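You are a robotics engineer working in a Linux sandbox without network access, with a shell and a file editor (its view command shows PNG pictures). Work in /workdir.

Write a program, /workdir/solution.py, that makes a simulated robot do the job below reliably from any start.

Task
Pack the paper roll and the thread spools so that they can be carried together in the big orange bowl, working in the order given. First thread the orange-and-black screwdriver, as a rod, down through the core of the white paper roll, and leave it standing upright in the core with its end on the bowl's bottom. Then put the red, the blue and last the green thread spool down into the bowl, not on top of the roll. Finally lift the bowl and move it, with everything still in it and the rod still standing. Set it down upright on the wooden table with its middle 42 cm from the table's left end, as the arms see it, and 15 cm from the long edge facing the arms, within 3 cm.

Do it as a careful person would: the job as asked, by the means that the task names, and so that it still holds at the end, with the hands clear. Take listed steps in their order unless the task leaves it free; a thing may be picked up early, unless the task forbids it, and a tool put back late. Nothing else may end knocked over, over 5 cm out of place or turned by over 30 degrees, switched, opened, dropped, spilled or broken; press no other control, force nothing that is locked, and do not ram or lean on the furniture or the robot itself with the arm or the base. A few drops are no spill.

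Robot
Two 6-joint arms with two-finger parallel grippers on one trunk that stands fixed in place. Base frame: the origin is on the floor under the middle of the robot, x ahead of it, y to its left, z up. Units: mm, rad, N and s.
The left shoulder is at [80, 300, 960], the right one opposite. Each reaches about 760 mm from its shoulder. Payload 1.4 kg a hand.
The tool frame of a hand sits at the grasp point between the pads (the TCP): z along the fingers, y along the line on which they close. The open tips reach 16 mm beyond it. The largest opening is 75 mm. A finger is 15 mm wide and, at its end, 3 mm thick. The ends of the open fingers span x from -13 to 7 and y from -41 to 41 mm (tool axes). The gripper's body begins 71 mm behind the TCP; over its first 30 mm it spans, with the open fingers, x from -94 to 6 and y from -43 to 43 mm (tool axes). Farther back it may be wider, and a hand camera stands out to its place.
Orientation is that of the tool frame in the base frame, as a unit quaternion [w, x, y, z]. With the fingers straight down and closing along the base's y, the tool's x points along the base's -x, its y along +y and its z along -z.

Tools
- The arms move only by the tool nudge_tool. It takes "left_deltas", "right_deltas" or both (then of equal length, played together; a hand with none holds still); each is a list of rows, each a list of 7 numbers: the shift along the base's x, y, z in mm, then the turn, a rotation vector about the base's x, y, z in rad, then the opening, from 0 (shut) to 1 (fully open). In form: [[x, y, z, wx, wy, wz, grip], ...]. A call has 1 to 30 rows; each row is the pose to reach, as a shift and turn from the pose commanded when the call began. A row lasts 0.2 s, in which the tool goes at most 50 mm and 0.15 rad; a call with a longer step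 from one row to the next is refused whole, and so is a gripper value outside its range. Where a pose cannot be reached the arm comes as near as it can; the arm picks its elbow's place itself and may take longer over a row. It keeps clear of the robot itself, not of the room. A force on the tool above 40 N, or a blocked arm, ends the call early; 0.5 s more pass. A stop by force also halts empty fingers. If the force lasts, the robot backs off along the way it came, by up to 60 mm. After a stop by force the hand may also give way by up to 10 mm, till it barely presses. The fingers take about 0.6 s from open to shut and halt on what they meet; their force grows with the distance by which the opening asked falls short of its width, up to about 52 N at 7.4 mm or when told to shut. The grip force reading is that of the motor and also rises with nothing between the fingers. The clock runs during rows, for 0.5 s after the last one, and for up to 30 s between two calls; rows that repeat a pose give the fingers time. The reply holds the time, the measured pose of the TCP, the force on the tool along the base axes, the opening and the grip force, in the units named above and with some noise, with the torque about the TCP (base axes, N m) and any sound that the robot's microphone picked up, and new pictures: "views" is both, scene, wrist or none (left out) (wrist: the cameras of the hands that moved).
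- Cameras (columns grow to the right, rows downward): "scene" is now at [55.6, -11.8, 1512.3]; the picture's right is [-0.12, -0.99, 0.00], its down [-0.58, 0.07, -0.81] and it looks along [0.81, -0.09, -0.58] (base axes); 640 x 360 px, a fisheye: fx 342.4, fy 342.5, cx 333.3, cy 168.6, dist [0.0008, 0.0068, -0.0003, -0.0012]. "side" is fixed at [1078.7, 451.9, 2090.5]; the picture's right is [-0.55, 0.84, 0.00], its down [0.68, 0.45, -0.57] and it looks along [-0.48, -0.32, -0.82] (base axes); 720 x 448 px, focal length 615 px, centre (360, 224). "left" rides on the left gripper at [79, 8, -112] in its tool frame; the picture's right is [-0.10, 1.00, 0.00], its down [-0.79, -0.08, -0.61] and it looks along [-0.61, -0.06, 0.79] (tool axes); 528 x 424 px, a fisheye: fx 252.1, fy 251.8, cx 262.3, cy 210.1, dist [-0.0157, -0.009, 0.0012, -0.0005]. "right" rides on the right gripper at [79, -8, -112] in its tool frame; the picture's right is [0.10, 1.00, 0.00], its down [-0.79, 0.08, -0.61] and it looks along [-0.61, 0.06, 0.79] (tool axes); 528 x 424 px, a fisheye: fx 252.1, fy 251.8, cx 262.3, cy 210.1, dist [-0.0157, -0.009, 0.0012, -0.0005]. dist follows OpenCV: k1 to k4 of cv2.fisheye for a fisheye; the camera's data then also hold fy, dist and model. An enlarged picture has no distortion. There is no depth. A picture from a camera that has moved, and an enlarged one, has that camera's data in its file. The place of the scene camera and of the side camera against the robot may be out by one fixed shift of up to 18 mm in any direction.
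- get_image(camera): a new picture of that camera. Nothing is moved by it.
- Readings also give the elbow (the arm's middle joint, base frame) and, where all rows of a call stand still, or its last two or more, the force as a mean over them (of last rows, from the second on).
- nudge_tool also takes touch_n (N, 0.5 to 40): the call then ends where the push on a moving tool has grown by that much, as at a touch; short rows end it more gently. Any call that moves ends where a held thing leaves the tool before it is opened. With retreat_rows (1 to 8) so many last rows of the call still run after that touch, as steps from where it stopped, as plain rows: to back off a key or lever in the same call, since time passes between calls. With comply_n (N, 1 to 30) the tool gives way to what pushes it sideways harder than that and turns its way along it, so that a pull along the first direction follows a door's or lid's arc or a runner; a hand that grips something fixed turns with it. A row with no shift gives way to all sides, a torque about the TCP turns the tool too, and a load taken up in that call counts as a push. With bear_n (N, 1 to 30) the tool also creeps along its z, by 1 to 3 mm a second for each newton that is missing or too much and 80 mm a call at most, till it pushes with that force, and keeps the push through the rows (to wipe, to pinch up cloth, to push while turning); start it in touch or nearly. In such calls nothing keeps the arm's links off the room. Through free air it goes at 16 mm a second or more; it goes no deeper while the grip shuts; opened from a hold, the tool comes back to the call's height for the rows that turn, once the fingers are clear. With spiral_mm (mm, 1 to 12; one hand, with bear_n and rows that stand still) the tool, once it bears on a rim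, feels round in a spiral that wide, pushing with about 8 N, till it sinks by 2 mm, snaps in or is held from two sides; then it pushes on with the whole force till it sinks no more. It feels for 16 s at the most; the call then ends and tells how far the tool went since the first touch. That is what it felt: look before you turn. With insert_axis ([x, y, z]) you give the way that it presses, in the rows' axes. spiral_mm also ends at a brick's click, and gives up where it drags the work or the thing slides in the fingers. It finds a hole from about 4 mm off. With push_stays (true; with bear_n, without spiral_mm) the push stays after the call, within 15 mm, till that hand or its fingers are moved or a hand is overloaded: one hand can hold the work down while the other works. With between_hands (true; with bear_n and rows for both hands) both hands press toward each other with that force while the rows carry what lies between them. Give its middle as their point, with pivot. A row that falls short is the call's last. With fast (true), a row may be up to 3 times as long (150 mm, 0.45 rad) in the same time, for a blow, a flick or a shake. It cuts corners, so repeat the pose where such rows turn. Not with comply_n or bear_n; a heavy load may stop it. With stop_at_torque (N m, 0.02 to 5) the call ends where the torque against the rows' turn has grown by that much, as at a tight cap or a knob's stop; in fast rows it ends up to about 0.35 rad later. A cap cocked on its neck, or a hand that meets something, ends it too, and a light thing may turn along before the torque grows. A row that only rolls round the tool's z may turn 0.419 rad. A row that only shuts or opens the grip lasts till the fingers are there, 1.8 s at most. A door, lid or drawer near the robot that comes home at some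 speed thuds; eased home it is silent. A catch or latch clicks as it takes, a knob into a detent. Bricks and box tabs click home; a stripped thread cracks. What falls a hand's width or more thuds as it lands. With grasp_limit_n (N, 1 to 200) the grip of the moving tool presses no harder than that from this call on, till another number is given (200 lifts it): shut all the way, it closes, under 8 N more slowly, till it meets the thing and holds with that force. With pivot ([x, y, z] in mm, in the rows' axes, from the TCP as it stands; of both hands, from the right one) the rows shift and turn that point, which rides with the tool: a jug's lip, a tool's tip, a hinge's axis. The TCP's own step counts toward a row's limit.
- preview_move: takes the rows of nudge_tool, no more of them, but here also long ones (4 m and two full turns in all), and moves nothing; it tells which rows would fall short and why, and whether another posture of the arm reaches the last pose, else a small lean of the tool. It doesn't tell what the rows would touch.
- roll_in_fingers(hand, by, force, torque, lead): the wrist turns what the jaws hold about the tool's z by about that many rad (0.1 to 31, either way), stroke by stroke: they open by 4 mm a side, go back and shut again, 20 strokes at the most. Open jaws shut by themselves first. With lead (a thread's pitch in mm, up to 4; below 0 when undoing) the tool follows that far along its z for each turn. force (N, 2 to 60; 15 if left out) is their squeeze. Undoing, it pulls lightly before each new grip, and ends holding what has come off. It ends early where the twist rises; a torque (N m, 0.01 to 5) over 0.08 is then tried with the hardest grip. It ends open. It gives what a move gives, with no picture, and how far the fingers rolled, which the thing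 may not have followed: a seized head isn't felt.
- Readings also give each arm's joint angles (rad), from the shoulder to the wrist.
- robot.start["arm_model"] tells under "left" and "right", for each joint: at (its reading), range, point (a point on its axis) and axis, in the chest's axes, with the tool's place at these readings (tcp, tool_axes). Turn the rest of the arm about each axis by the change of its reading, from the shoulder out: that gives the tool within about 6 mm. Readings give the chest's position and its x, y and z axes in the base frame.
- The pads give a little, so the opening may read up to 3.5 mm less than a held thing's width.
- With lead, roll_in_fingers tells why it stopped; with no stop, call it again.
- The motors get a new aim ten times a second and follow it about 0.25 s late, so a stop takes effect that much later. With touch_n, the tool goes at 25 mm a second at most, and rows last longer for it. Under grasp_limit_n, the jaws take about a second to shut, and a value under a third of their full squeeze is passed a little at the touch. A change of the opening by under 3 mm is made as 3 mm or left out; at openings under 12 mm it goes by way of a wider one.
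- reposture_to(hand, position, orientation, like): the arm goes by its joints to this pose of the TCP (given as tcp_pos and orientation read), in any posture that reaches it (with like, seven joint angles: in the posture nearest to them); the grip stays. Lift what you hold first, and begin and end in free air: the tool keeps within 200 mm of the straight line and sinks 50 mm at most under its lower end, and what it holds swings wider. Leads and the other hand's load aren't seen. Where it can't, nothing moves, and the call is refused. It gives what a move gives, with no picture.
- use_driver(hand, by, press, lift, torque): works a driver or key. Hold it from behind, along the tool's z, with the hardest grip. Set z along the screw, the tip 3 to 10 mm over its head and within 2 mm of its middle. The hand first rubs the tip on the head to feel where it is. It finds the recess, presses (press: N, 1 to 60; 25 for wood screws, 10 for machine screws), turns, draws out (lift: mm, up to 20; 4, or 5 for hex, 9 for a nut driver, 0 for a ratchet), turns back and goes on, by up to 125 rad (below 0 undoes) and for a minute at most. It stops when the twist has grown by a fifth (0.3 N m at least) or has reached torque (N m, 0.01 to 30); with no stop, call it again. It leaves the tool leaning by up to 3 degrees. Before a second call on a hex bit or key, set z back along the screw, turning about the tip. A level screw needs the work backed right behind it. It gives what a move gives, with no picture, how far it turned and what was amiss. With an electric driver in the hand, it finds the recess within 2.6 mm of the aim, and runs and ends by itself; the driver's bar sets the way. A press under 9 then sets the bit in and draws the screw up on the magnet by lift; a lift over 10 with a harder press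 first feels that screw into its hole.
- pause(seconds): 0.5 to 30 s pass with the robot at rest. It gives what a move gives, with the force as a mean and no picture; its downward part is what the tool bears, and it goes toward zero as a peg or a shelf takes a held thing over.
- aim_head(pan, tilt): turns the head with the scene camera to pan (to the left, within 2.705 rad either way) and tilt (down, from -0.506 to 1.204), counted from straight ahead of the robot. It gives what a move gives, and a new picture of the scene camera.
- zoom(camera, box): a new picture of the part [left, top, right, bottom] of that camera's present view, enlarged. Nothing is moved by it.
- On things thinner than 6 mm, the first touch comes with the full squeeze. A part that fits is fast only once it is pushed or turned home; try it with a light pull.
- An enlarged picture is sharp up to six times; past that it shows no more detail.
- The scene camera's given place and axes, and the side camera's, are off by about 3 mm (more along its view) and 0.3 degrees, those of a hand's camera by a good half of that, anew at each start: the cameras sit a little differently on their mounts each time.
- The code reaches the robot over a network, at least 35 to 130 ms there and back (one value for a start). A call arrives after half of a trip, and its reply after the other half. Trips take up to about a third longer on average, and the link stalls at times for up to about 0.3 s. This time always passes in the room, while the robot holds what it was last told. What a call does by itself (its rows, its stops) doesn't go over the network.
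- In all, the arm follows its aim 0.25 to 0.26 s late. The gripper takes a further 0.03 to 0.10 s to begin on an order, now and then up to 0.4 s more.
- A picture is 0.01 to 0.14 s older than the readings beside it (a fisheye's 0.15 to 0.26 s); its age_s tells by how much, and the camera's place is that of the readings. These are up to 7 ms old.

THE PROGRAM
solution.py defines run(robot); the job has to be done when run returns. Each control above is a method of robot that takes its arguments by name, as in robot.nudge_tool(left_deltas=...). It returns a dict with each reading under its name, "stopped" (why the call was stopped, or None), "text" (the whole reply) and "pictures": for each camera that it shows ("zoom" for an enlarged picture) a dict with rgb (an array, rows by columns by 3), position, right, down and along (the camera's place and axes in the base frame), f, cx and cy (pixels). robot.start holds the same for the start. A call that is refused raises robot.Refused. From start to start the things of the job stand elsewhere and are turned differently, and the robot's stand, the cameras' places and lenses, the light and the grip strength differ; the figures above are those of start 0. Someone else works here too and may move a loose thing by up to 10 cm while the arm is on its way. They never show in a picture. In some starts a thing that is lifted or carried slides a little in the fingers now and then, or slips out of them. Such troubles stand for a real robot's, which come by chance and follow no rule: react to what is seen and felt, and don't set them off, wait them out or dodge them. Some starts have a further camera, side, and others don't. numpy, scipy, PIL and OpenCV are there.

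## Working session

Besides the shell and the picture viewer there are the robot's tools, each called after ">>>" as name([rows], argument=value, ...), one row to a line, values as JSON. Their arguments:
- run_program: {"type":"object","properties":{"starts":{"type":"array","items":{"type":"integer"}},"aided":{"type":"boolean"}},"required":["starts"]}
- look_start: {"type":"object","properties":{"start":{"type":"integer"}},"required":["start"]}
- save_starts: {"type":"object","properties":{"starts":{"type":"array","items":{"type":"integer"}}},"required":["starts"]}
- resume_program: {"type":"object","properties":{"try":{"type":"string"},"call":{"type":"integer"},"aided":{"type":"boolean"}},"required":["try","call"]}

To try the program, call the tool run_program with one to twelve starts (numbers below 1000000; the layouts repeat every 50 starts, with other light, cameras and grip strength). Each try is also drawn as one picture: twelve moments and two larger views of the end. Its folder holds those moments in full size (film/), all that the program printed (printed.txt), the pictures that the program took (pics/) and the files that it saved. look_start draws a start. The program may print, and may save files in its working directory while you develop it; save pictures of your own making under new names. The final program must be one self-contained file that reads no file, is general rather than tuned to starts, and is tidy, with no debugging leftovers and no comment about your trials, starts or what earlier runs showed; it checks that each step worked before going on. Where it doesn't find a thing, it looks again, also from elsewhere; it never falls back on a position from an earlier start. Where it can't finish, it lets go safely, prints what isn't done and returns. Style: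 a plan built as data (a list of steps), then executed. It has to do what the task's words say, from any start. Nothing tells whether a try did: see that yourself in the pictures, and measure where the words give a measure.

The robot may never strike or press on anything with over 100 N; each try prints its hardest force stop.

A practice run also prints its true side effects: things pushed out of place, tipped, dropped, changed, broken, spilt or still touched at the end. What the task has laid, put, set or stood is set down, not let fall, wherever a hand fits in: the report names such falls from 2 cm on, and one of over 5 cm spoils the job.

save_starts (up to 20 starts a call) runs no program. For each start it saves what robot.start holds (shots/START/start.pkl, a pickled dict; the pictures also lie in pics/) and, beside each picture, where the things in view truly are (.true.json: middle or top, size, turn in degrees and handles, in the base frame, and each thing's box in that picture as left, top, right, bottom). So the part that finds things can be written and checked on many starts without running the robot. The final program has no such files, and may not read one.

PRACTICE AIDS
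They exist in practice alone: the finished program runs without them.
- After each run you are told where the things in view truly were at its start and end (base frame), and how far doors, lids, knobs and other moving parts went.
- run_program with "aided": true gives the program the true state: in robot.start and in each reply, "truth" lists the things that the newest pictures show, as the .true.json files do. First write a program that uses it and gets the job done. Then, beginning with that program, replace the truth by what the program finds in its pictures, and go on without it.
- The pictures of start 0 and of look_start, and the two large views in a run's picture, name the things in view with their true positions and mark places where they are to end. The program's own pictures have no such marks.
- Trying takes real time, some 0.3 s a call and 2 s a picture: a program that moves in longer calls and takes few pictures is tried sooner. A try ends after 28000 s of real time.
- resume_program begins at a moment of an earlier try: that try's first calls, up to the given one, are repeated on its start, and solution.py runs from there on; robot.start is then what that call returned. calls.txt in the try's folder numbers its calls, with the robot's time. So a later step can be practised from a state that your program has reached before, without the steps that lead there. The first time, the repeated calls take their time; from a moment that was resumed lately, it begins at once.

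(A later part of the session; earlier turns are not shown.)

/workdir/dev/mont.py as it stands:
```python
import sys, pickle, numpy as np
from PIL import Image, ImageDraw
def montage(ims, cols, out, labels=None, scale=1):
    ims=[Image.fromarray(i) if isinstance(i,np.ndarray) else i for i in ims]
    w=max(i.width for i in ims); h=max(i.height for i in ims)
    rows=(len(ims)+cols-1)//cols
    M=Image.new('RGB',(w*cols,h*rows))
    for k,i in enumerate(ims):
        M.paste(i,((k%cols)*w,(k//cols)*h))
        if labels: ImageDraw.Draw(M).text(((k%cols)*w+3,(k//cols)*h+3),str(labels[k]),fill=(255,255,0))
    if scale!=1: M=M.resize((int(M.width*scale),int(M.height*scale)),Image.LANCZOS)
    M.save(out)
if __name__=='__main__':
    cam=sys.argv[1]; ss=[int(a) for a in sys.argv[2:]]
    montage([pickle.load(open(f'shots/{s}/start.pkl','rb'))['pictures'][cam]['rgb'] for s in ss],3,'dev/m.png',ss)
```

View /workdir/dev/m1.png

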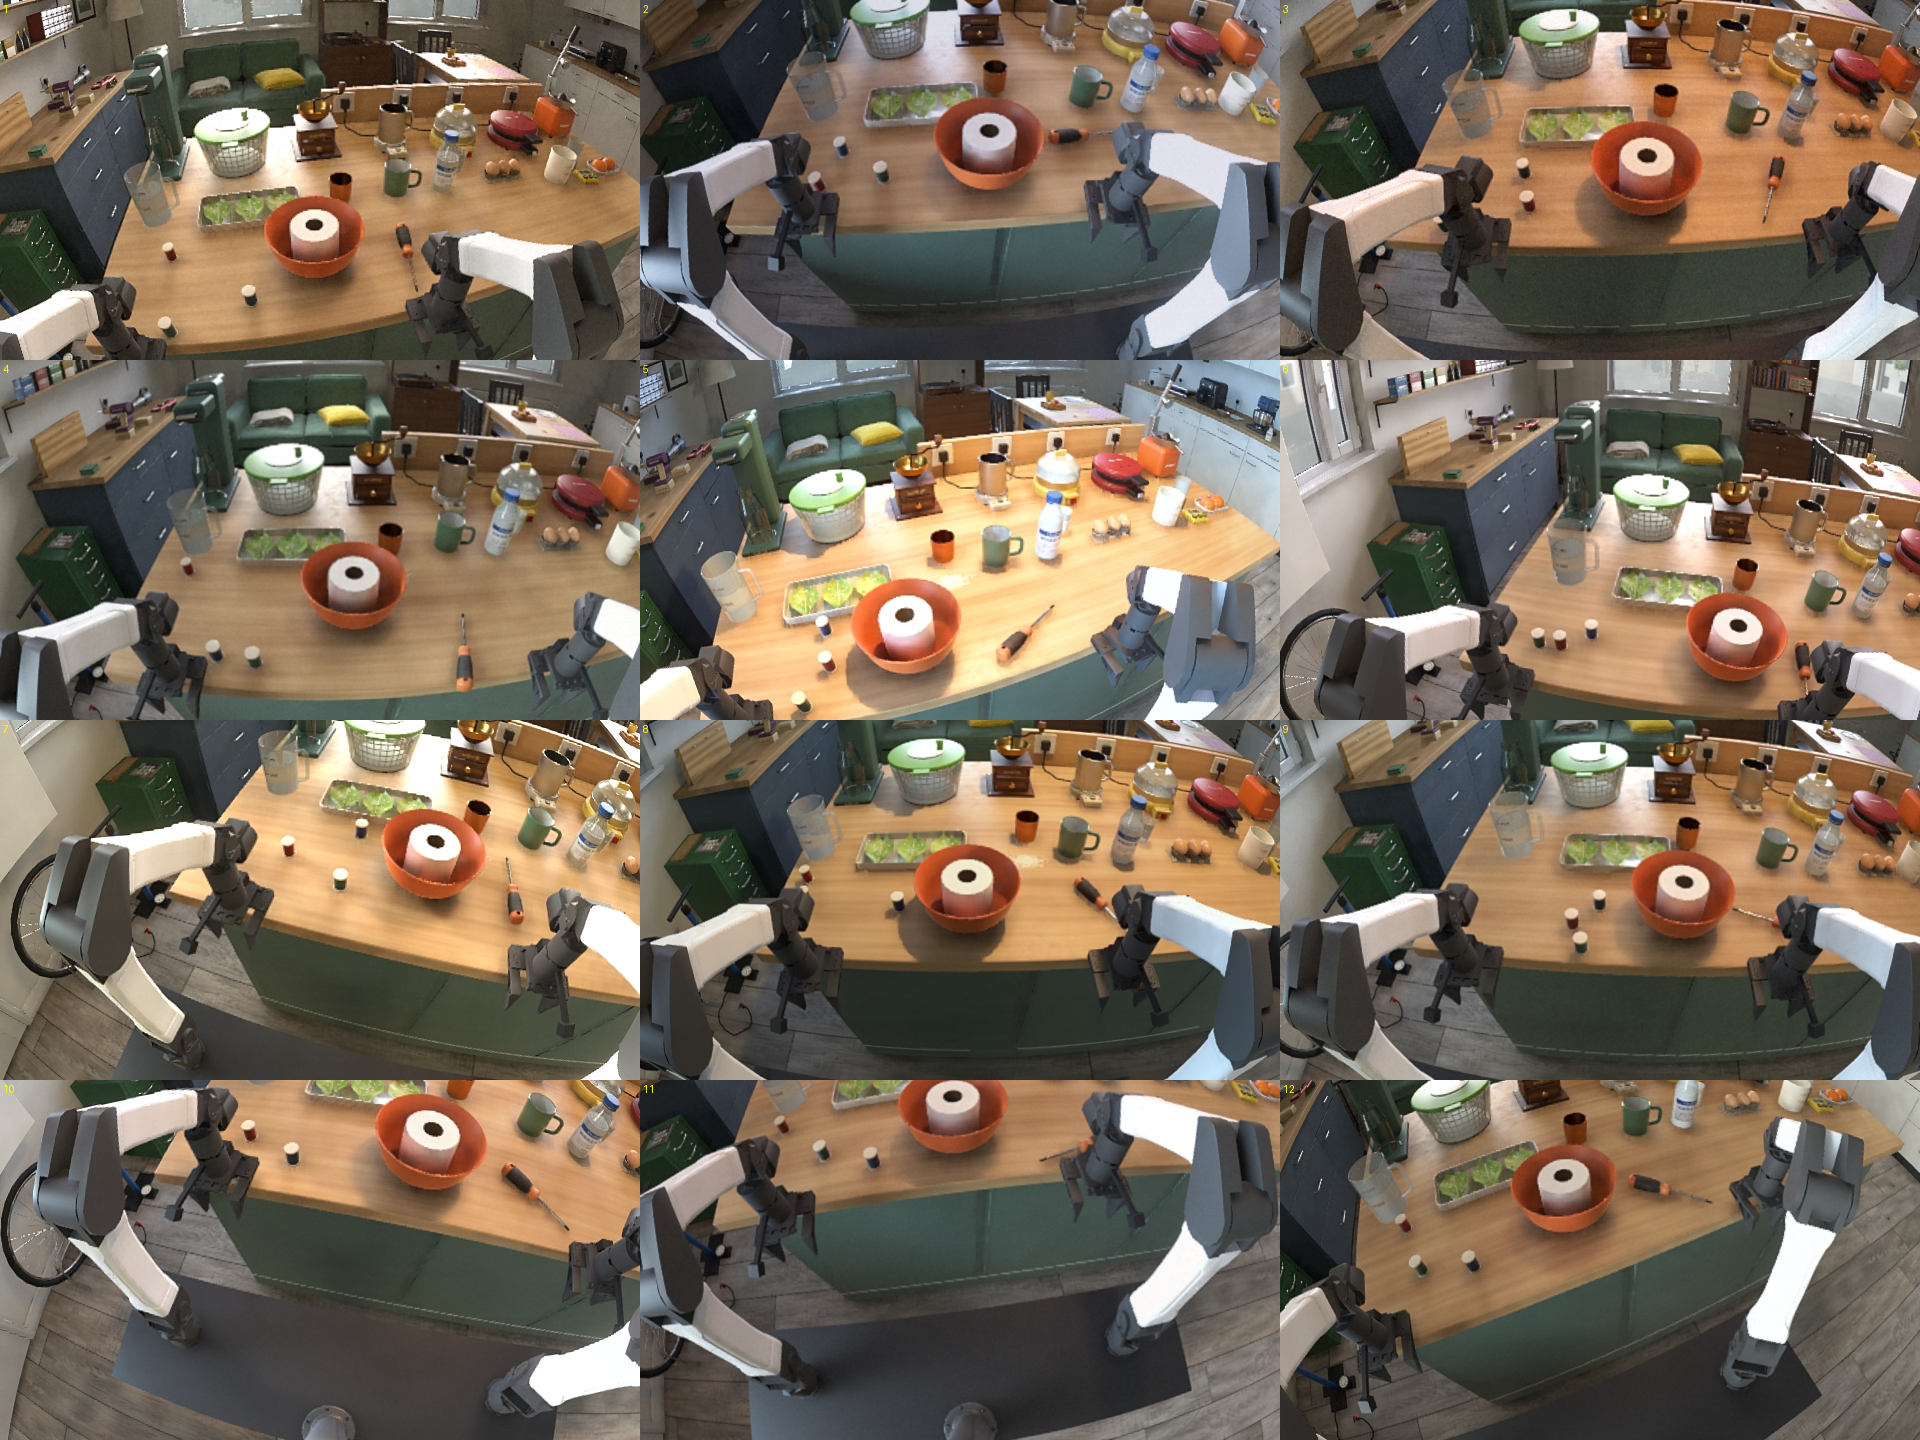

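View /workdir/dev/m2.png

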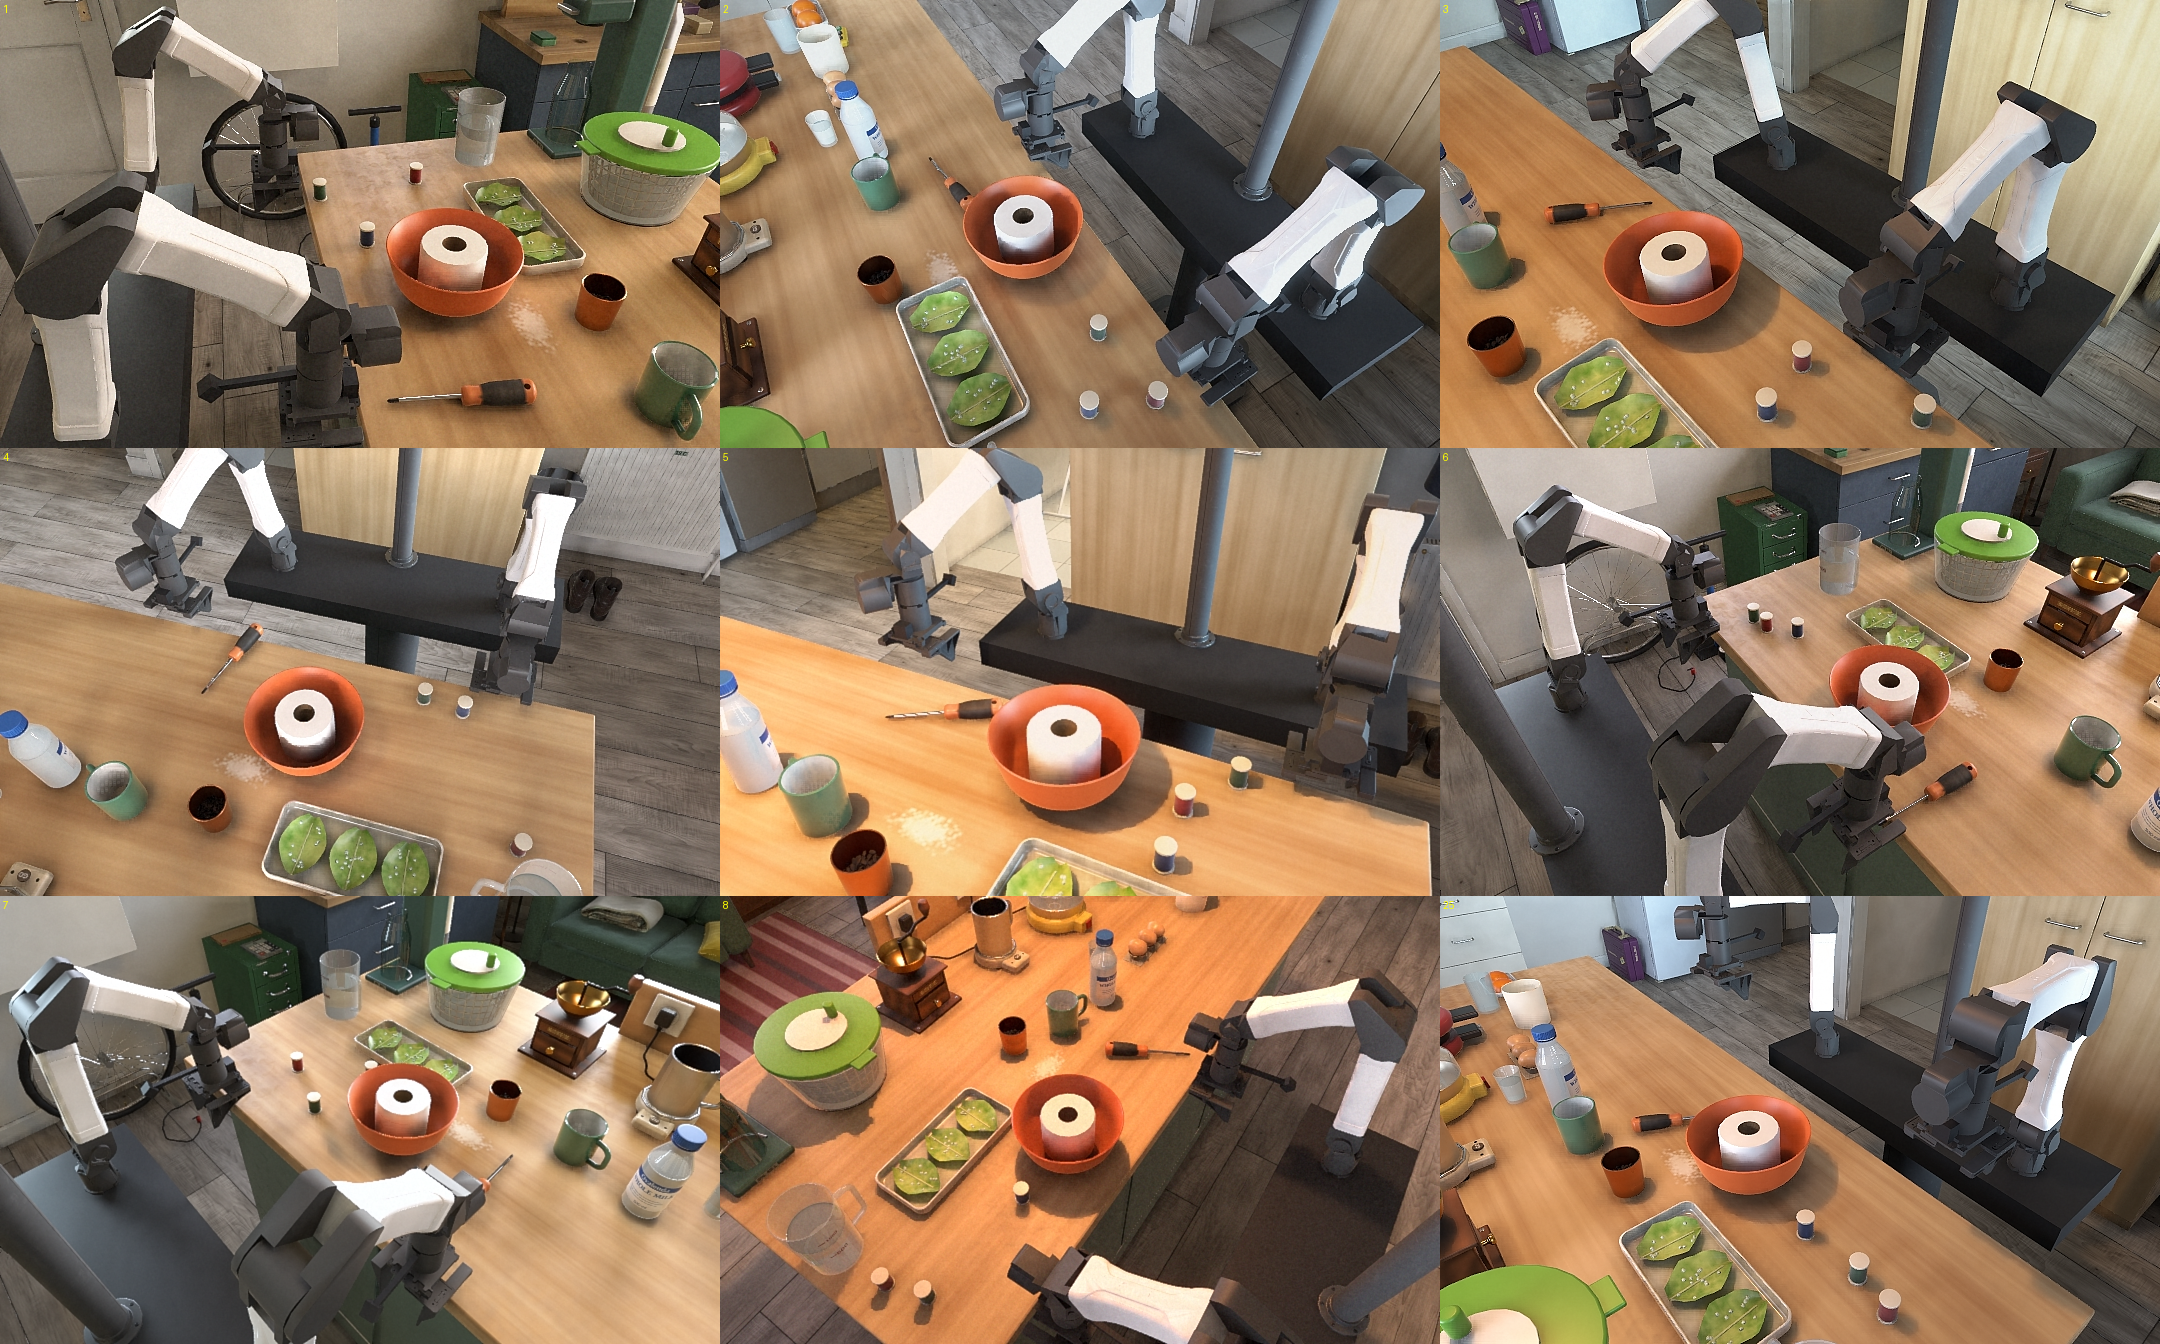

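```bash
cd /workdir; cat > solution.py <<'E'
import numpy as np, pickle
from scipy.spatial.transform import Rotation as Rot
def q2R(q): return Rot.from_quat([q[1],q[2],q[3],q[0]]).as_matrix()
def project(p,X):
    d=np.asarray(X,float)-p['position']; v=np.array([d@p['right'],d@p['down'],d@p['along']])
    if p.get('model')=='fisheye':
        r=np.hypot(v[0],v[1]); th=np.arctan2(r,v[2]); k=p['dist']
        td=th*(1+k[0]*th**2+k[1]*th**4+k[2]*th**6+k[3]*th**8)
        return np.array([p['cx']+p['f']*td*v[0]/r,p['cy']+p['fy']*td*v[1]/r])
    return np.array([p['cx']+p['f']*v[0]/v[2],p['cy']+p['f']*v[1]/v[2]])
def run(robot):
    log=[]
    st={'r':robot.start}
    def keep(tag,r):
        log.append((tag,r)); return r
    def move(h,p,R,g=1,views='none'):
        r=st['r']; p0=np.array(r[h+'_tcp_pos']); R0=q2R(r[h+'_orientation'])
        d=np.array(p)-p0; w=Rot.from_matrix(R@R0.T).as_rotvec()
        n=int(max(np.linalg.norm(d)/35,np.linalg.norm(w)/0.12))+1
        rows=[list(d*k/n)+list(w*k/n)+[g] for k in range(1,n+1)]
        r=robot.nudge_tool(**{h+'_deltas':rows},views=views); st['r']=r
        print(h,'to',p,'got',r[h+'_tcp_pos'],np.round(np.degrees(Rot.from_matrix(R@q2R(r[h+'_orientation']).T).as_rotvec()),1),r['stopped'],r[h+'_wrist_force'],r['t'])
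        return r
    D=np.diag([-1.,1,-1])
    for h,s in(('left',1),('right',-1)):
        r=move(h,[300,300*s,1100],D); 
        r=move(h,[250,520*s,1100],D)
    print(r['text'])
    r=keep('head',robot.aim_head(pan=0,tilt=0.85)); print(r['text']); print(r.keys())
    T={t['name']:t for t in r['truth']}
    print(T)
    pic=r['pictures']['scene']
    for n,hw in (('plastic bowl',110),('cross screwdriver',90),('red thread spool',53),('blue thread spool',53),('green thread spool',53)):
        u,v=project(pic,T[n]['centre'])
        z=keep(n,robot.zoom(camera='scene',box=[u-hw,v-hw*9/16,u+hw,v+hw*9/16]))
        print(z['text'],z.keys(),{k:(v if k!='rgb' else v.shape) for k,v in z['pictures']['zoom'].items()})
    sd=np.array(T['cross screwdriver']['centre'])
    for dz in (180,100):
        for i in range(2): r=move('right',sd+[0,0,dz],D)
        keep('sd%d'%dz,robot.get_image(camera='right'))
    z=keep('sdz',robot.zoom(camera='right',box=[132,50,396,262]))
    print(z['text'],z.keys(),{k:(v if k!='rgb' else v.shape) for k,v in z['pictures']['zoom'].items()})
    move('right',sd+[0,0,200],D)
    b=np.array(T['plastic bowl']['centre'])
    for i in range(2): r=move('right',b+[-30,0,150],D)
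    keep('bowl',robot.get_image(camera='right'))
    keep('bowlscene',robot.get_image(camera='scene'))
    r=keep('side',robot.get_image(camera='side'))
    u,v=project(r['pictures']['side'],st['r']['right_tcp_pos'])
    keep('sidez',robot.zoom(camera='side',box=[u-130,v-130,u+130,v+50]))
    pickle.dump(log,open('log.pkl','wb'))
E
```

```text
(no output)
```

>>> run_program(starts=[1], aided=true)

```text
start 1: the program ran to its end; ended at 12 s after 24 calls; force stops 0; side effects: none; picture: runs/003_start1/film.png
truly, at the start (base frame, mm): cross screwdriver middle [552.0, -313.0, 915.0], turned 170.0 degrees; mixbowl top [611.0, -100.0, 907.0], turned 90.0 degrees; red thread spool middle [661.0, 257.0, 922.0], turned -95.0 degrees; plastic bowl middle [611.0, -100.0, 951.0], turned 90.0 degrees; blue thread spool middle [504.0, 59.0, 922.0], turned -5.0 degrees; green thread spool middle [441.0, 236.0, 922.0], turned -124.0 degrees; table edge top [535.0, -500.0, 900.0], turned 90.0 degrees; toilet roll middle [611.0, -100.0, 956.0], turned 90.0 degrees
truly, at the end (base frame, mm): cross screwdriver middle [552.0, -313.0, 915.0], turned 170.0 degrees; mixbowl top [611.0, -100.0, 907.0], turned 90.0 degrees; red thread spool middle [661.0, 257.0, 922.0], turned -95.0 degrees; plastic bowl middle [611.0, -100.0, 951.0], turned 90.0 degrees; blue thread spool middle [504.0, 59.0, 922.0], turned -5.0 degrees; green thread spool middle [441.0, 236.0, 922.0], turned -124.0 degrees; table edge top [535.0, -500.0, 900.0], turned 90.0 degrees; toilet roll middle [611.0, -100.0, 956.0], turned 90.0 degrees
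.6605]), 'along': array([ 0.6605, -0.0009, -0.7508]), 'f': 999.7, 'cx': -123.9, 'cy': 322.0, 'age_s': 0.241, 'rgb': (640, 640, 3)}
5.36 times; it has an f, cx and cy of its own dict_keys(['stopped', 'text', '5.36 times; it has an f, cx and cy of its own', 'truth', 'pictures']) {'position': array([ 4.4100e+01, -1.0000e-01,  1.4905e+03]), 'right': array([-0.0014, -1.    ,  0.    ]), 'down': array([-0.7508,  0.001 , -0.6605]), 'along': array([ 0.6605, -0.0009, -0.7508]), 'f': 1836.5, 'cx': 906.5, 'cy': 521.3, 'age_s': 0.234, 'rgb': (640, 640, 3)}
5.91 times; it has an f, cx and cy of its own dict_keys(['stopped', 'text', '5.91 times; it has an f, cx and cy of its own', 'truth', 'pictures']) {'position': array([ 4.4100e+01, -1.0000e-01,  1.4904e+03]), 'right': array([-0.0014, -1.    ,  0.    ]), 'down': array([-0.7508,  0.001 , -0.6605]), 'along': array([ 0.6605, -0.0009, -0.7508]), 'f': 2023.3, 'cx': 490.7, 'cy': 233.5, 'age_s': 0.237, 'rgb': (640, 640, 3)}
5.24 times; it has an f, cx and cy of its own dict_keys(['stopped', 'text', '5.24 times; it has an f, cx and cy of its own', 'truth', 'pictures']) {'position': array([ 4.4100e+01, -1.0000e-01,  1.4904e+03]), 'right': array([-0.0014, -1.    ,  0.    ]), 'down': array([-0.7508,  0.001 , -0.6605]), 'along': array([ 0.6605, -0.0009, -0.7508]), 'f': 1792.9, 'cx': 957.0, 'cy': 107.6, 'age_s': 0.22, 'rgb': (640, 640, 3)}
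right to [ 552. -313. 1095.] got [313.0, -309.2, 1035.6] [-0.1  2.2  0. ] None [-6.1, 1.0, -5.5] 7.1
right to [ 552. -313. 1095.] got [323.4, -310.0, 1035.7] [-0.1  2.6  0.1] None [-3.9, 1.1, -3.6] 7.9
right to [ 552. -313. 1015.] got [345.6, -310.5, 1032.3] [-0.1  3.   0. ] None [-5.6, 0.5, -3.9] 8.7
right to [ 552. -313. 1015.] got [359.7, -311.5, 1030.2] [-0.1  3.4  0.1] None [-6.0, 1.2, -5.0] 9.4
1.49 times; it has an f, cx and cy of its own dict_keys(['stopped', 'text', '1.49 times; it has an f, cx and cy of its own', 'truth', 'pictures']) {'position': array([ 273.6, -319.3, 1137.5]), 'right': array([-0.0965,  0.9953, -0.0057]), 'down': array([0.7488, 0.0763, 0.6584]), 'along': array([ 0.6558,  0.0592, -0.7527]), 'f': 375.0, 'cx': 259.3, 'cy': 380.9, 'age_s': 0.248, 'rgb': (528, 528, 3)}
right to [ 552. -313. 1115.] got [362.3, -311.6, 1029.2] [-0.1  3.4  0. ] None [-4.4, -0.2, -3.3] 10.3
right to [ 581. -100. 1101.] got [366.7, -308.7, 1029.6] [-0.1  3.7  0. ] None [-4.3, -0.3, -3.2] 11.0
right to [ 581. -100. 1101.] got [367.0, -305.6, 1029.3] [-0.1  3.7 -0.1] None [-4.0, -0.2, -3.3] 11.8
```

```bash
cd /workdir; ls runs/003_start1 runs/003_start1/*/; cat runs/003_start1/calls.txt | cut -c1-220; cut -c1-600 runs/003_start1/printed.txt | head -40
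```

```text
runs/003_start1:
calls.txt
film
film.png
log.pkl
pics
printed.txt
solution.py

runs/003_start1/film/:
00_0s.png
01_0s.png
02_6s.png
03_6s.png
04_6s.png
05_12s.png
06_12s.png
07_12s.png
08_12s.png
09_12s.png
10_12s.png
11_12s.png

runs/003_start1/pics/:
000_left.json
000_left.png
000_right.json
000_right.png
000_scene.json
000_scene.png
000_side.json
000_side.png
005_scene.json
005_scene.png
006_zoom.json
006_zoom.png
007_zoom.json
007_zoom.png
008_zoom.json
008_zoom.png
009_zoom.json
009_zoom.png
010_zoom.json
010_zoom.png
013_right.json
013_right.png
016_right.json
016_right.png
017_zoom.json
017_zoom.png
022_right.json
022_right.png
023_scene.json
023_scene.png
024_side.json
024_side.png
025_zoom.json
025_zoom.png
1 1.6 s nudge_tool
2 2.3 s nudge_tool
3 4.1 s nudge_tool
4 4.8 s nudge_tool
5 6.1 s aim_head
6 6.1 s zoom
7 6.2 s zoom
8 6.2 s zoom
9 6.3 s zoom
10 6.3 s zoom
11 7.1 s nudge_tool
12 7.9 s nudge_tool
13 7.9 s get_image
14 8.7 s nudge_tool
15 9.4 s nudge_tool
16 9.5 s get_image
17 9.5 s zoom
18 10.3 s nudge_tool
19 11.0 s nudge_tool
20 11.8 s nudge_tool
21 11.8 s get_image
22 11.9 s get_image
23 11.9 s get_image
24 12.0 s zoom
left to [300, 300, 1100] got [301.0, 299.1, 1032.9] [0.1 0.2 0.2] None [-4.2, -0.6, -3.2] 1.6
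left to [250, 520, 1100] got [299.7, 307.8, 1033.4] [ 0.1 -0.1  0. ] None [-0.7, -0.9, -2.6] 2.3
right to [300, -300, 1100] got [306.1, -300.1, 1033.4] [-0.3  1.4 -0.1] None [-2.9, 0.8, -2.6] 4.1
right to [250, -520, 1100] got [305.9, -309.0, 1034.4] [-0.1  1.6  0.1] None [5.7, 1.6, 2.3] 4.8
t: 4.8
left_tcp_pos: [299.8, 307.8, 1033.5]
left_orientation: [-0.001, 0.0, 1.0, -0.001]
left_wrist_force: [-0.1, -0.3, -1.2]
left_wrist_torque: [0.0, -0.02, 0.05]
left_grip_width: 75.1
left_gripper_force: 0.0
left_joint angles: [-0.03, 0.065, 0.0, 1.546, 1.532, 1.569, -0.028]
left_elbow: [97.0, 300.9, 1223.0]
right_tcp_pos: [305.9, -309.0, 1034.4]
right_orientation: [0.014, 0.001, 1.0, 0.001]
right_wrist_force: [5.7, 1.6, 2.3]
right_wrist_torque: [0.03, -0.09, -0.04]
right_grip_width: 75.1
right_gripper_force: 0.0
right_joint angles: [-0.033, 0.063, 0.0, 1.541, 1.511, 1.567, -0.031]
right_elbow: [95.8, -301.0, 1223.0]
right hand out of reach, approached as far as the arm can: row 1 (row 1: joint 4 at its end (1 is at the shoulder); short by 22.0 mm and 0.0 rad)
right joints allow a turn about the tool's z of: [1.92, -1.92]
chest position: [0.1, -0.2, 959.9]
chest axes: [[1.0, 0.0, 0.0], [0.0, 1.0, 0.0], [0.0, 0.0, 1.0]]
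head pan, tilt: [-0.213, 0.574]
t: 6.1
left_tcp_pos: [299.8, 307.8, 1033.5]
left_orientation: [-0.001, 0.0, 1.0, -0.001]
left_wrist_force: [0.6, -1.1, -1.2]
left_wrist_torque: [-0.01, -0.04, 0.05]
left_grip_width: 75.1
left_gripper_force: 0.1
left_joint angles: [-0.03, 0.065, 0.0, 1.546, 1.532, 1.569, -0.028]
left_elbow: [97.0, 300.9, 1223.0]
right_tcp_pos: [305.8, -309.0, 1034.3]
right_orientation: [0.014, 0.001, 1.0, 0.001]
right_wrist_force: [2.7, 0.9, 1.5]
right_wrist_torque: [0.03, -0.13, -0.03]
right_grip_width: 75.1
```

```bash
cd /workdir; cat > dev/kin0.py <<'E'
import pickle, numpy as np
from scipy.spatial.transform import Rotation as Rot
np.set_printoptions(precision=3,suppress=True,linewidth=160)
for s in (0,3,25):
  st=pickle.load(open(f'shots/{s}/start.pkl','rb'))
  for h in ('left','right'):
    m=st['arm_model'][h]
    q=np.array([0,0,0,np.pi/2,np.pi/2,np.pi/2,0]); R=np.eye(3); p=np.zeros(3)
    pts=[];ax=[]
    for a,c,d in zip(m['axis'],m['point'],q-m['at']):
        a=np.array(a);c=np.array(c)
        pts.append(R@c+p);ax.append(R@a)
        Q=Rot.from_rotvec(a*d).as_matrix()
        p=p+R@(c-Q@c); R=R@Q
    print(s,h,np.array(pts).round(1).tolist(),np.array(ax).round(2).tolist(),(R@m['tcp']+p).round(1),(R@np.array(m['tool_axes']).T).round(3).tolist())
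E
python3 dev/kin0.py; python3 -c "
import sys; sys.path.insert(0,'dev')
from mont import *
montage([Image.open(f'runs/003_start1/pics/{n:03d}_zoom.png') for n in (6,7,8,9)],2,'dev/m.png')"
```

```text
0 left [[60.0, 300.0, -40.9], [80.0, 300.0, 0.0], [80.0, 300.0, 0.0], [79.9, 300.0, 264.0], [325.0, 300.0, 324.0], [364.5, 300.0, 250.0], [325.0, 300.1, 214.7]] [[0.0, 0.0, -1.0], [-0.0, 1.0, 0.0], [0.0, 0.0, 0.0], [-0.0, 1.0, 0.0], [-0.0, 1.0, -0.0], [1.0, 0.0, -0.0], [0.0, -0.0, 1.0]] [280.9 300.   83.7] [[-1.0, 0.0, -0.0], [0.0, 1.0, 0.0], [0.0, 0.0, -1.0]]
0 right [[60.0, -300.0, -40.9], [80.0, -300.0, -0.0], [80.0, -300.0, -0.0], [80.0, -300.0, 264.0], [325.1, -300.0, 324.0], [364.5, -300.0, 250.0], [325.0, -300.0, 214.7]] [[0.0, 0.0, 1.0], [0.0, 1.0, 0.0], [0.0, 0.0, 0.0], [0.0, 1.0, -0.0], [0.0, 1.0, 0.0], [-1.0, 0.0, 0.0], [-0.0, -0.0, -1.0]] [ 281.1 -300.1   83.7] [[-1.0, 0.0, -0.0], [0.0, 1.0, -0.0], [0.0, -0.0, -1.0]]
3 left [[60.0, 300.0, -40.9], [80.0, 300.0, 0.0], [80.0, 300.0, 0.0], [80.0, 300.0, 264.1], [325.0, 300.0, 324.0], [364.5, 300.0, 249.9], [325.1, 300.0, 214.7]] [[0.0, 0.0, -1.0], [0.0, 1.0, 0.0], [0.0, 0.0, 0.0], [0.0, 1.0, 0.0], [0.0, 1.0, 0.0], [1.0, -0.0, -0.0], [0.0, -0.0, 1.0]] [281.  300.   83.7] [[-1.0, 0.0, -0.0], [0.0, 1.0, 0.0], [0.0, 0.0, -1.0]]
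3 right [[60.0, -300.0, -40.9], [80.0, -300.0, 0.0], [80.0, -300.0, 0.0], [80.0, -300.0, 264.0], [325.0, -300.0, 324.0], [364.5, -300.0, 250.1], [325.0, -300.1, 214.7]] [[0.0, 0.0, 1.0], [0.0, 1.0, 0.0], [0.0, 0.0, 0.0], [0.0, 1.0, -0.0], [0.0, 1.0, -0.0], [-1.0, 0.0, -0.0], [0.0, -0.0, -1.0]] [ 281.1 -300.1   83.7] [[-1.0, 0.0, 0.0], [-0.0, 1.0, -0.0], [-0.0, -0.0, -1.0]]
25 left [[60.0, 300.0, -40.9], [80.0, 300.0, -0.0], [80.0, 300.0, -0.0], [79.9, 300.0, 264.0], [324.9, 300.0, 324.0], [364.5, 300.1, 250.0], [325.0, 300.0, 214.7]] [[0.0, 0.0, -1.0], [-0.0, 1.0, 0.0], [0.0, 0.0, 0.0], [-0.0, 1.0, -0.0], [-0.0, 1.0, -0.0], [1.0, 0.0, 0.0], [-0.0, 0.0, 1.0]] [281.  300.   83.7] [[-1.0, -0.0, 0.0], [-0.0, 1.0, -0.0], [-0.0, 0.0, -1.0]]
25 right [[60.0, -300.0, -40.9], [80.0, -300.0, -0.0], [80.0, -300.0, -0.0], [80.0, -299.9, 264.0], [325.0, -299.9, 324.0], [364.6, -300.0, 250.0], [325.0, -300.0, 214.7]] [[0.0, 0.0, 1.0], [-0.0, 1.0, 0.0], [0.0, 0.0, 0.0], [-0.0, 1.0, -0.0], [-0.0, 1.0, -0.0], [-1.0, -0.0, 0.0], [0.0, 0.0, -1.0]] [ 281.  -300.    83.7] [[-1.0, -0.0, 0.0], [-0.0, 1.0, 0.0], [0.0, 0.0, -1.0]]
```

View /workdir/dev/m.png

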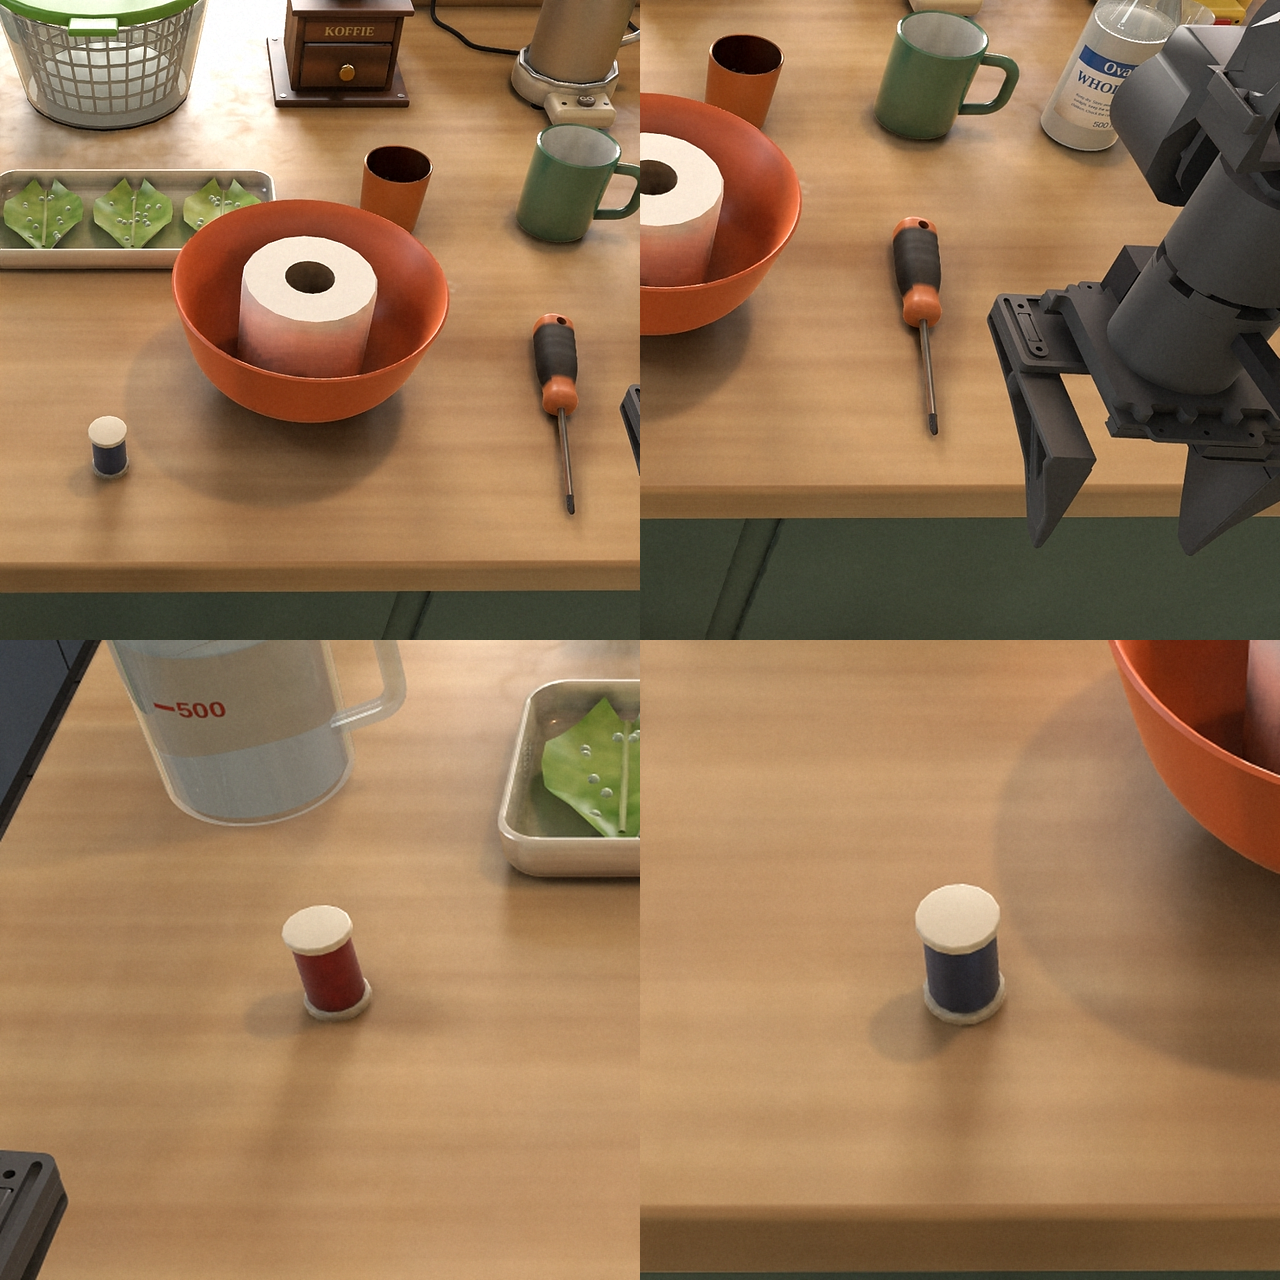

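```bash
cd /workdir; cat > dev/lib.py <<'E'
import numpy as np
from scipy.spatial.transform import Rotation as Rot
np.set_printoptions(precision=2,suppress=True,linewidth=170)
def unit(v): v=np.asarray(v,float); return v/np.linalg.norm(v)
def rv(w): return Rot.from_rotvec(w).as_matrix()
def Rx(a): return rv([a,0,0])
def Ry(a): return rv([0,a,0])
def Rz(a): return rv([0,0,a])
def q2R(q): return Rot.from_quat([q[1],q[2],q[3],q[0]]).as_matrix()
def logR(R): return Rot.from_matrix(R).as_rotvec()
DOWN=np.diag([-1.,1,-1])
OFF=np.array([44.,0,166.3])
# own angles: azimuth, shoulder, elbow, pitch, yaw, roll
LO=np.array([-2.5,-1.53,0.3,-1.536,-1.536,-2.059]); HI=np.array([2.5,2.05,3.05,1.536,1.536,2.059])
def base(h): return np.array([60.,300. if h=='left' else -300.,960.])
def fk(h,q,full=False):
    A=Rz(q[0]); S=base(h)+A@[20,0,0]
    E=S+A@Ry(q[1])@[0,0,264.]
    P=E+A@Ry(q[1]+q[2]-np.pi/2)@[245.,0,60]
    B=A@Ry(q[1]+q[2]+q[3]-np.pi)
    W=P+B@[0,0,-74.]
    R=B@Rx(q[4])@Rz(q[5])@DOWN
    p=W+R@OFF
    return (p,R,S,E,P,W) if full else (p,R)
def ik(h,p,R):
    W=np.asarray(p)-R@OFF-base(h)
    az=np.arctan2(W[1],W[0]); rho=np.hypot(W[0],W[1])
    M=Rz(-az)@R@DOWN
    yaw=np.arcsin(np.clip(-M[1,2],-1,1)); pit=np.arctan2(M[0,2],M[2,2]); roll=np.arctan2(M[1,0],M[1,1])
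    x=rho+74*np.sin(pit)-20; z=W[2]+74*np.cos(pit)
    L2=np.hypot(245,60); d=np.hypot(x,z)
    c=(d*d-264**2-L2**2)/(2*264*L2)
    if abs(c)>1: return None
    b=np.arccos(c)
    q2=np.arctan2(x,z)-np.arctan2(L2*np.sin(b),264+L2*np.cos(b))
    q4=b+np.arctan2(60,245)
    return np.array([az,q2,q4,pit+np.pi-q2-q4,yaw,roll])
def margin(q):
    if q is None: return -1
    return float(min((q-LO).min(),(HI-q).min()))
def own(h,j):
    s=-1 if h=='left' else 1
    return np.array([s*j[0],j[1],j[3],j[4],-s*(j[5]-np.pi/2),-s*j[6]])
def project(p,X):
    d=np.asarray(X,float)-p['position']; x,y,z=d@p['right'],d@p['down'],d@p['along']
    if p.get('model')=='fisheye':
        r=np.hypot(x,y)+1e-9; th=np.arctan2(r,z); k=p['dist']
        td=th*(1+k[0]*th**2+k[1]*th**4+k[2]*th**6+k[3]*th**8)
        return np.stack([p['cx']+p['f']*td*x/r,p['cy']+p['fy']*td*y/r],-1)
    return np.stack([p['cx']+p['f']*x/z,p['cy']+p['f']*y/z],-1)
def rays(p,uv):
    uv=np.asarray(uv,float); x=(uv[...,0]-p['cx'])/p['f']; y=(uv[...,1]-p['cy'])/p.get('fy',p['f'])
    if p.get('model')=='fisheye':
        td=np.hypot(x,y)+1e-9; th=td.copy(); k=p['dist']
        for _ in range(8): th=td/(1+k[0]*th**2+k[1]*th**4+k[2]*th**6+k[3]*th**8)
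        v=np.stack([x/td*np.sin(th),y/td*np.sin(th),np.cos(th)],-1)
    else:
        v=np.stack([x,y,np.ones_like(x)],-1); v/=np.linalg.norm(v,axis=-1,keepdims=True)
    return v@np.array([p['right'],p['down'],p['along']])
def onplane(p,uv,z):
    d=rays(p,uv); return p['position']+d*((z-p['position'][2])/d[...,2])[...,None]
class Arm:
    def __init__(s,robot): s.robot=robot; s.r=dict(robot.start); s.g={'left':1,'right':1}; s.log=[]
    def up(s,r): s.r.update(r); return r
    def pose(s,h): return np.array(s.r[h+'_tcp_pos']),q2R(s.r[h+'_orientation'])
    def q(s,h): return own(h,s.r[h+'_joint angles'])
    def play(s,h,poses,**kw):
        for i in range(0,len(poses),30):
            p0,R0=s.pose(h) if i==0 else poses[i-1]
            rows=[[*(p-p0),*logR(R@R0.T),s.g[h]] for p,R in poses[i:i+30]]
            r=s.up(s.robot.nudge_tool(**{h+'_deltas':np.array(rows).tolist()},**kw))
        p,R=poses[-1]; p1,R1=s.pose(h)
        print(h,'to',p.round(1),'err',(p1-p).round(1),np.degrees(logR(R1@R.T)).round(1),r['stopped'],r[h+'_wrist_force'],r['t'],[k for k in r['text'].split('\n') if 'reach' in k])
        return r
    def line(s,h,p,R,step=30,**kw):
        p0,R0=s.pose(h); d=np.array(p)-p0; w=logR(R@R0.T)
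        n=int(max(np.linalg.norm(d)/step,np.linalg.norm(w)/0.1))+1
        return s.play(h,[(p0+d*k/n,rv(w*k/n)@R0) for k in range(1,n+1)],**kw)
    def joint(s,h,p,R=None,**kw):
        q1=np.array(p,float) if R is None else ik(h,p,R); q0=s.q(h)
        assert margin(q1)>0,q1
        n=1
        while 1:
            ps=[fk(h,q0+(q1-q0)*k/n) for k in range(n+1)]
            if max(max(np.linalg.norm(a[0]-b[0])/40,np.linalg.norm(logR(a[1]@b[1].T))/0.12) for a,b in zip(ps,ps[1:]))<1: break
            n+=1
        return s.play(h,ps[1:],**kw)
    def keep(s,tag,r): s.log.append((tag,dict(s.r),r)); return r
E
cat > dev/ws.py <<'E'
import sys,pickle; sys.path.insert(0,'dev')
from lib import *
log=pickle.load(open('runs/003_start1/log.pkl','rb'))
r=log[0][1]
for h in('left','right'):
    q=own(h,r[h+'_joint angles']); p,R=fk(h,q); print(q,p-r[h+'_tcp_pos'],np.degrees(logR(R@q2R(r[h+'_orientation']).T)),ik(h,p,R)-q)
q=np.array([.3,.5,1.4,.3,-.7,1.2]); print(ik('left',*fk('left',q))-q)
print('max rho, roll0')
for z in (915,950,1000,1060,1120,1170):
    print(z,[ (a,max([rho for rho in range(200,800,5) if margin(ik('right',[60+rho,-300,z],Ry(-np.radians(a))@DOWN))>0.05] or [0])) for a in (-10,0,10,20,30,40,50,60,70,80,90)])
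# insertion feasibility
for case in 'AB':
  for th in (0,10,20,30,40):
    t=np.radians(th); ax=np.array([np.cos(t)*(1 if case=='A' else -1),0,np.sin(t)])
    out=[]
    for b in ([500,-183],[550,-100],[611,-100],[594,0],[550,37]):
        ok=[]
        for az in range(-180,180,10):
            # tool z horizontal part along az
            zt=np.array([np.cos(t),0,-np.sin(t)]); 
            xt=np.array([-np.sin(t),0,-np.cos(t)])*(1 if case=='A' else -1)
            R=Rz(np.radians(az))@np.column_stack([xt,np.cross(zt,xt),zt])
            if min(margin(ik('right',[*b,z],R)) for z in (1057,1110,1170))>0.05: ok.append(az)
        out.append((ok[0],ok[-1],len(ok)) if ok else None)
    print(case,th,out)
E
python3 dev/ws.py
```

```text
[ 0.03  0.07  1.55  1.53 -0.   -0.03] [ 0.1   0.33 -0.19] [ 0.01 -0.04  0.11] [-0.  0. -0.  0.  0.  0.]
[-0.03  0.06  1.54  1.51  0.    0.03] [-0.05  0.15 -0.38] [0.05 0.07 0.  ] [-0. -0.  0. -0.  0.  0.]
[-0. -0.  0. -0.  0.  0.]
max rho, roll0
915 [(-10, 370), (0, 435), (10, 490), (20, 535), (30, 580), (40, 625), (50, 670), (60, 705), (70, 740), (80, 760), (90, 775)]
950 [(-10, 325), (0, 405), (10, 470), (20, 520), (30, 565), (40, 610), (50, 655), (60, 695), (70, 730), (80, 755), (90, 770)]
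1000 [(-10, 0), (0, 330), (10, 425), (20, 490), (30, 540), (40, 590), (50, 635), (60, 680), (70, 715), (80, 745), (90, 765)]
1060 [(-10, 0), (0, 0), (10, 280), (20, 425), (30, 495), (40, 550), (50, 600), (60, 650), (70, 695), (80, 730), (90, 755)]
1120 [(-10, 0), (0, 0), (10, 0), (20, 0), (30, 420), (40, 495), (50, 555), (60, 610), (70, 660), (80, 700), (90, 730)]
1170 [(-10, 0), (0, 0), (10, 0), (20, 0), (30, 0), (40, 430), (50, 500), (60, 565), (70, 620), (80, 670), (90, 705)]
A 0 [(-40, 70, 12), (-40, 80, 13), (-40, 80, 13), (-20, 80, 11), (-20, 90, 12)]
A 10 [(-50, 80, 14), (-30, 80, 12), (-30, 70, 11), (-10, 70, 9), (-10, 80, 10)]
A 20 [(-40, 70, 12), (-20, 70, 10), (-10, 50, 7), (20, 40, 3), (10, 60, 6)]
A 30 [(-30, 60, 10), (-10, 50, 7), None, None, None]
A 40 [(-20, 50, 8), None, None, None, None]
B 0 [None, None, None, None, None]
B 10 [(-50, 80, 2), None, None, None, None]
B 20 [None, None, None, None, None]
B 30 [None, None, None, None, None]
B 40 [None, None, None, None, None]
```

```bash
cd /workdir; cat > dev/ex2.py <<'E'
import pickle
def run(robot):
    A=Arm(robot)
    for h,s in(('left',1),('right',-1)):
        p,R=A.pose(h)
        A.line(h,[p[0],p[1],1020],R)
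        A.joint(h,[s*0.9,0,1.5,1.3,0,0])
    r=A.keep('head',robot.aim_head(pan=0,tilt=0.85))
    T={t['name']:t for t in r['truth']}
    pic=r['pictures']['scene']
    def zoom(tag,cam,pic,X,hw):
        u,v=project(pic,X)
        return A.keep(tag,robot.zoom(camera=cam,box=[u-hw,v-hw,u+hw,v+hw]))
    for n,hw in (('plastic bowl',65),('cross screwdriver',55),('red thread spool',30),('blue thread spool',30),('green thread spool',30)):
        zoom(n,'scene',pic,T[n]['centre'],hw)
    b=np.array(T['plastic bowl']['centre'])
    # left hand seen from the side by the right camera
    A.joint('left',[400,60,1150],Rz(-0.6)@Ry(-np.pi/2)@DOWN)
    A.joint('left',[420,30,1150],Rz(-0.6)@Ry(-np.pi/2)@DOWN@Rz(np.pi/2))
    r=A.keep('g1',robot.get_image(camera='scene'))
    p,R=A.pose('left')
    zoom('g1z','scene',pic,p-R@[20,0,50],90)
    # face the head squarely
    for k,(roll,g) in enumerate(((0,1),(np.pi/2,1),(np.pi/2,0.35))):
        P=np.array([380,20,1150.]); v=unit(P-pic['position']); z=unit(np.cross(v,[0,0,1]))
        y=v; x=np.cross(y,z); R=np.column_stack([x,y,z])
        if margin(ik('left',P,R))<0: R=R@Rz(np.pi)
        R2=R@Rz(roll)
        if margin(ik('left',P,R2))<0: R2=R@Rz(-roll)
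        A.g['left']=g
        A.joint('left',P,R2); A.line('left',P,R2)
        zoom('g%d'%(k+2),'scene',pic,P-R2@[10,0,60],100)
        A.keep('gw%d'%k,robot.get_image(camera='left'))
    A.g['left']=1
    A.joint('left',[0.9,0,1.5,1.3,0,0])
    # low view of the bowl from the right
    c=np.array([b[0],b[1],960])
    for tag,d,pitch in (('b1',[-150,-190,45],80),('b2',[-120,-120,150],45),('b3',[-40,-40,130],50)):
        P=c+d; az=np.arctan2(-d[1],-d[0])
        A.joint('right',P+[0,0,40],Rz(az)@Ry(-np.radians(pitch))@DOWN)
        A.line('right',P+[0,0,15],Rz(az)@Ry(-np.radians(pitch))@DOWN)
        r=A.keep(tag,robot.get_image(camera='right'))
        zoom(tag+'z','right',r['pictures']['right'],c,110)
    pickle.dump(A.log,open('log.pkl','wb'))
E
cat dev/lib.py dev/ex2.py > solution.py
```

```text
(no output)
```

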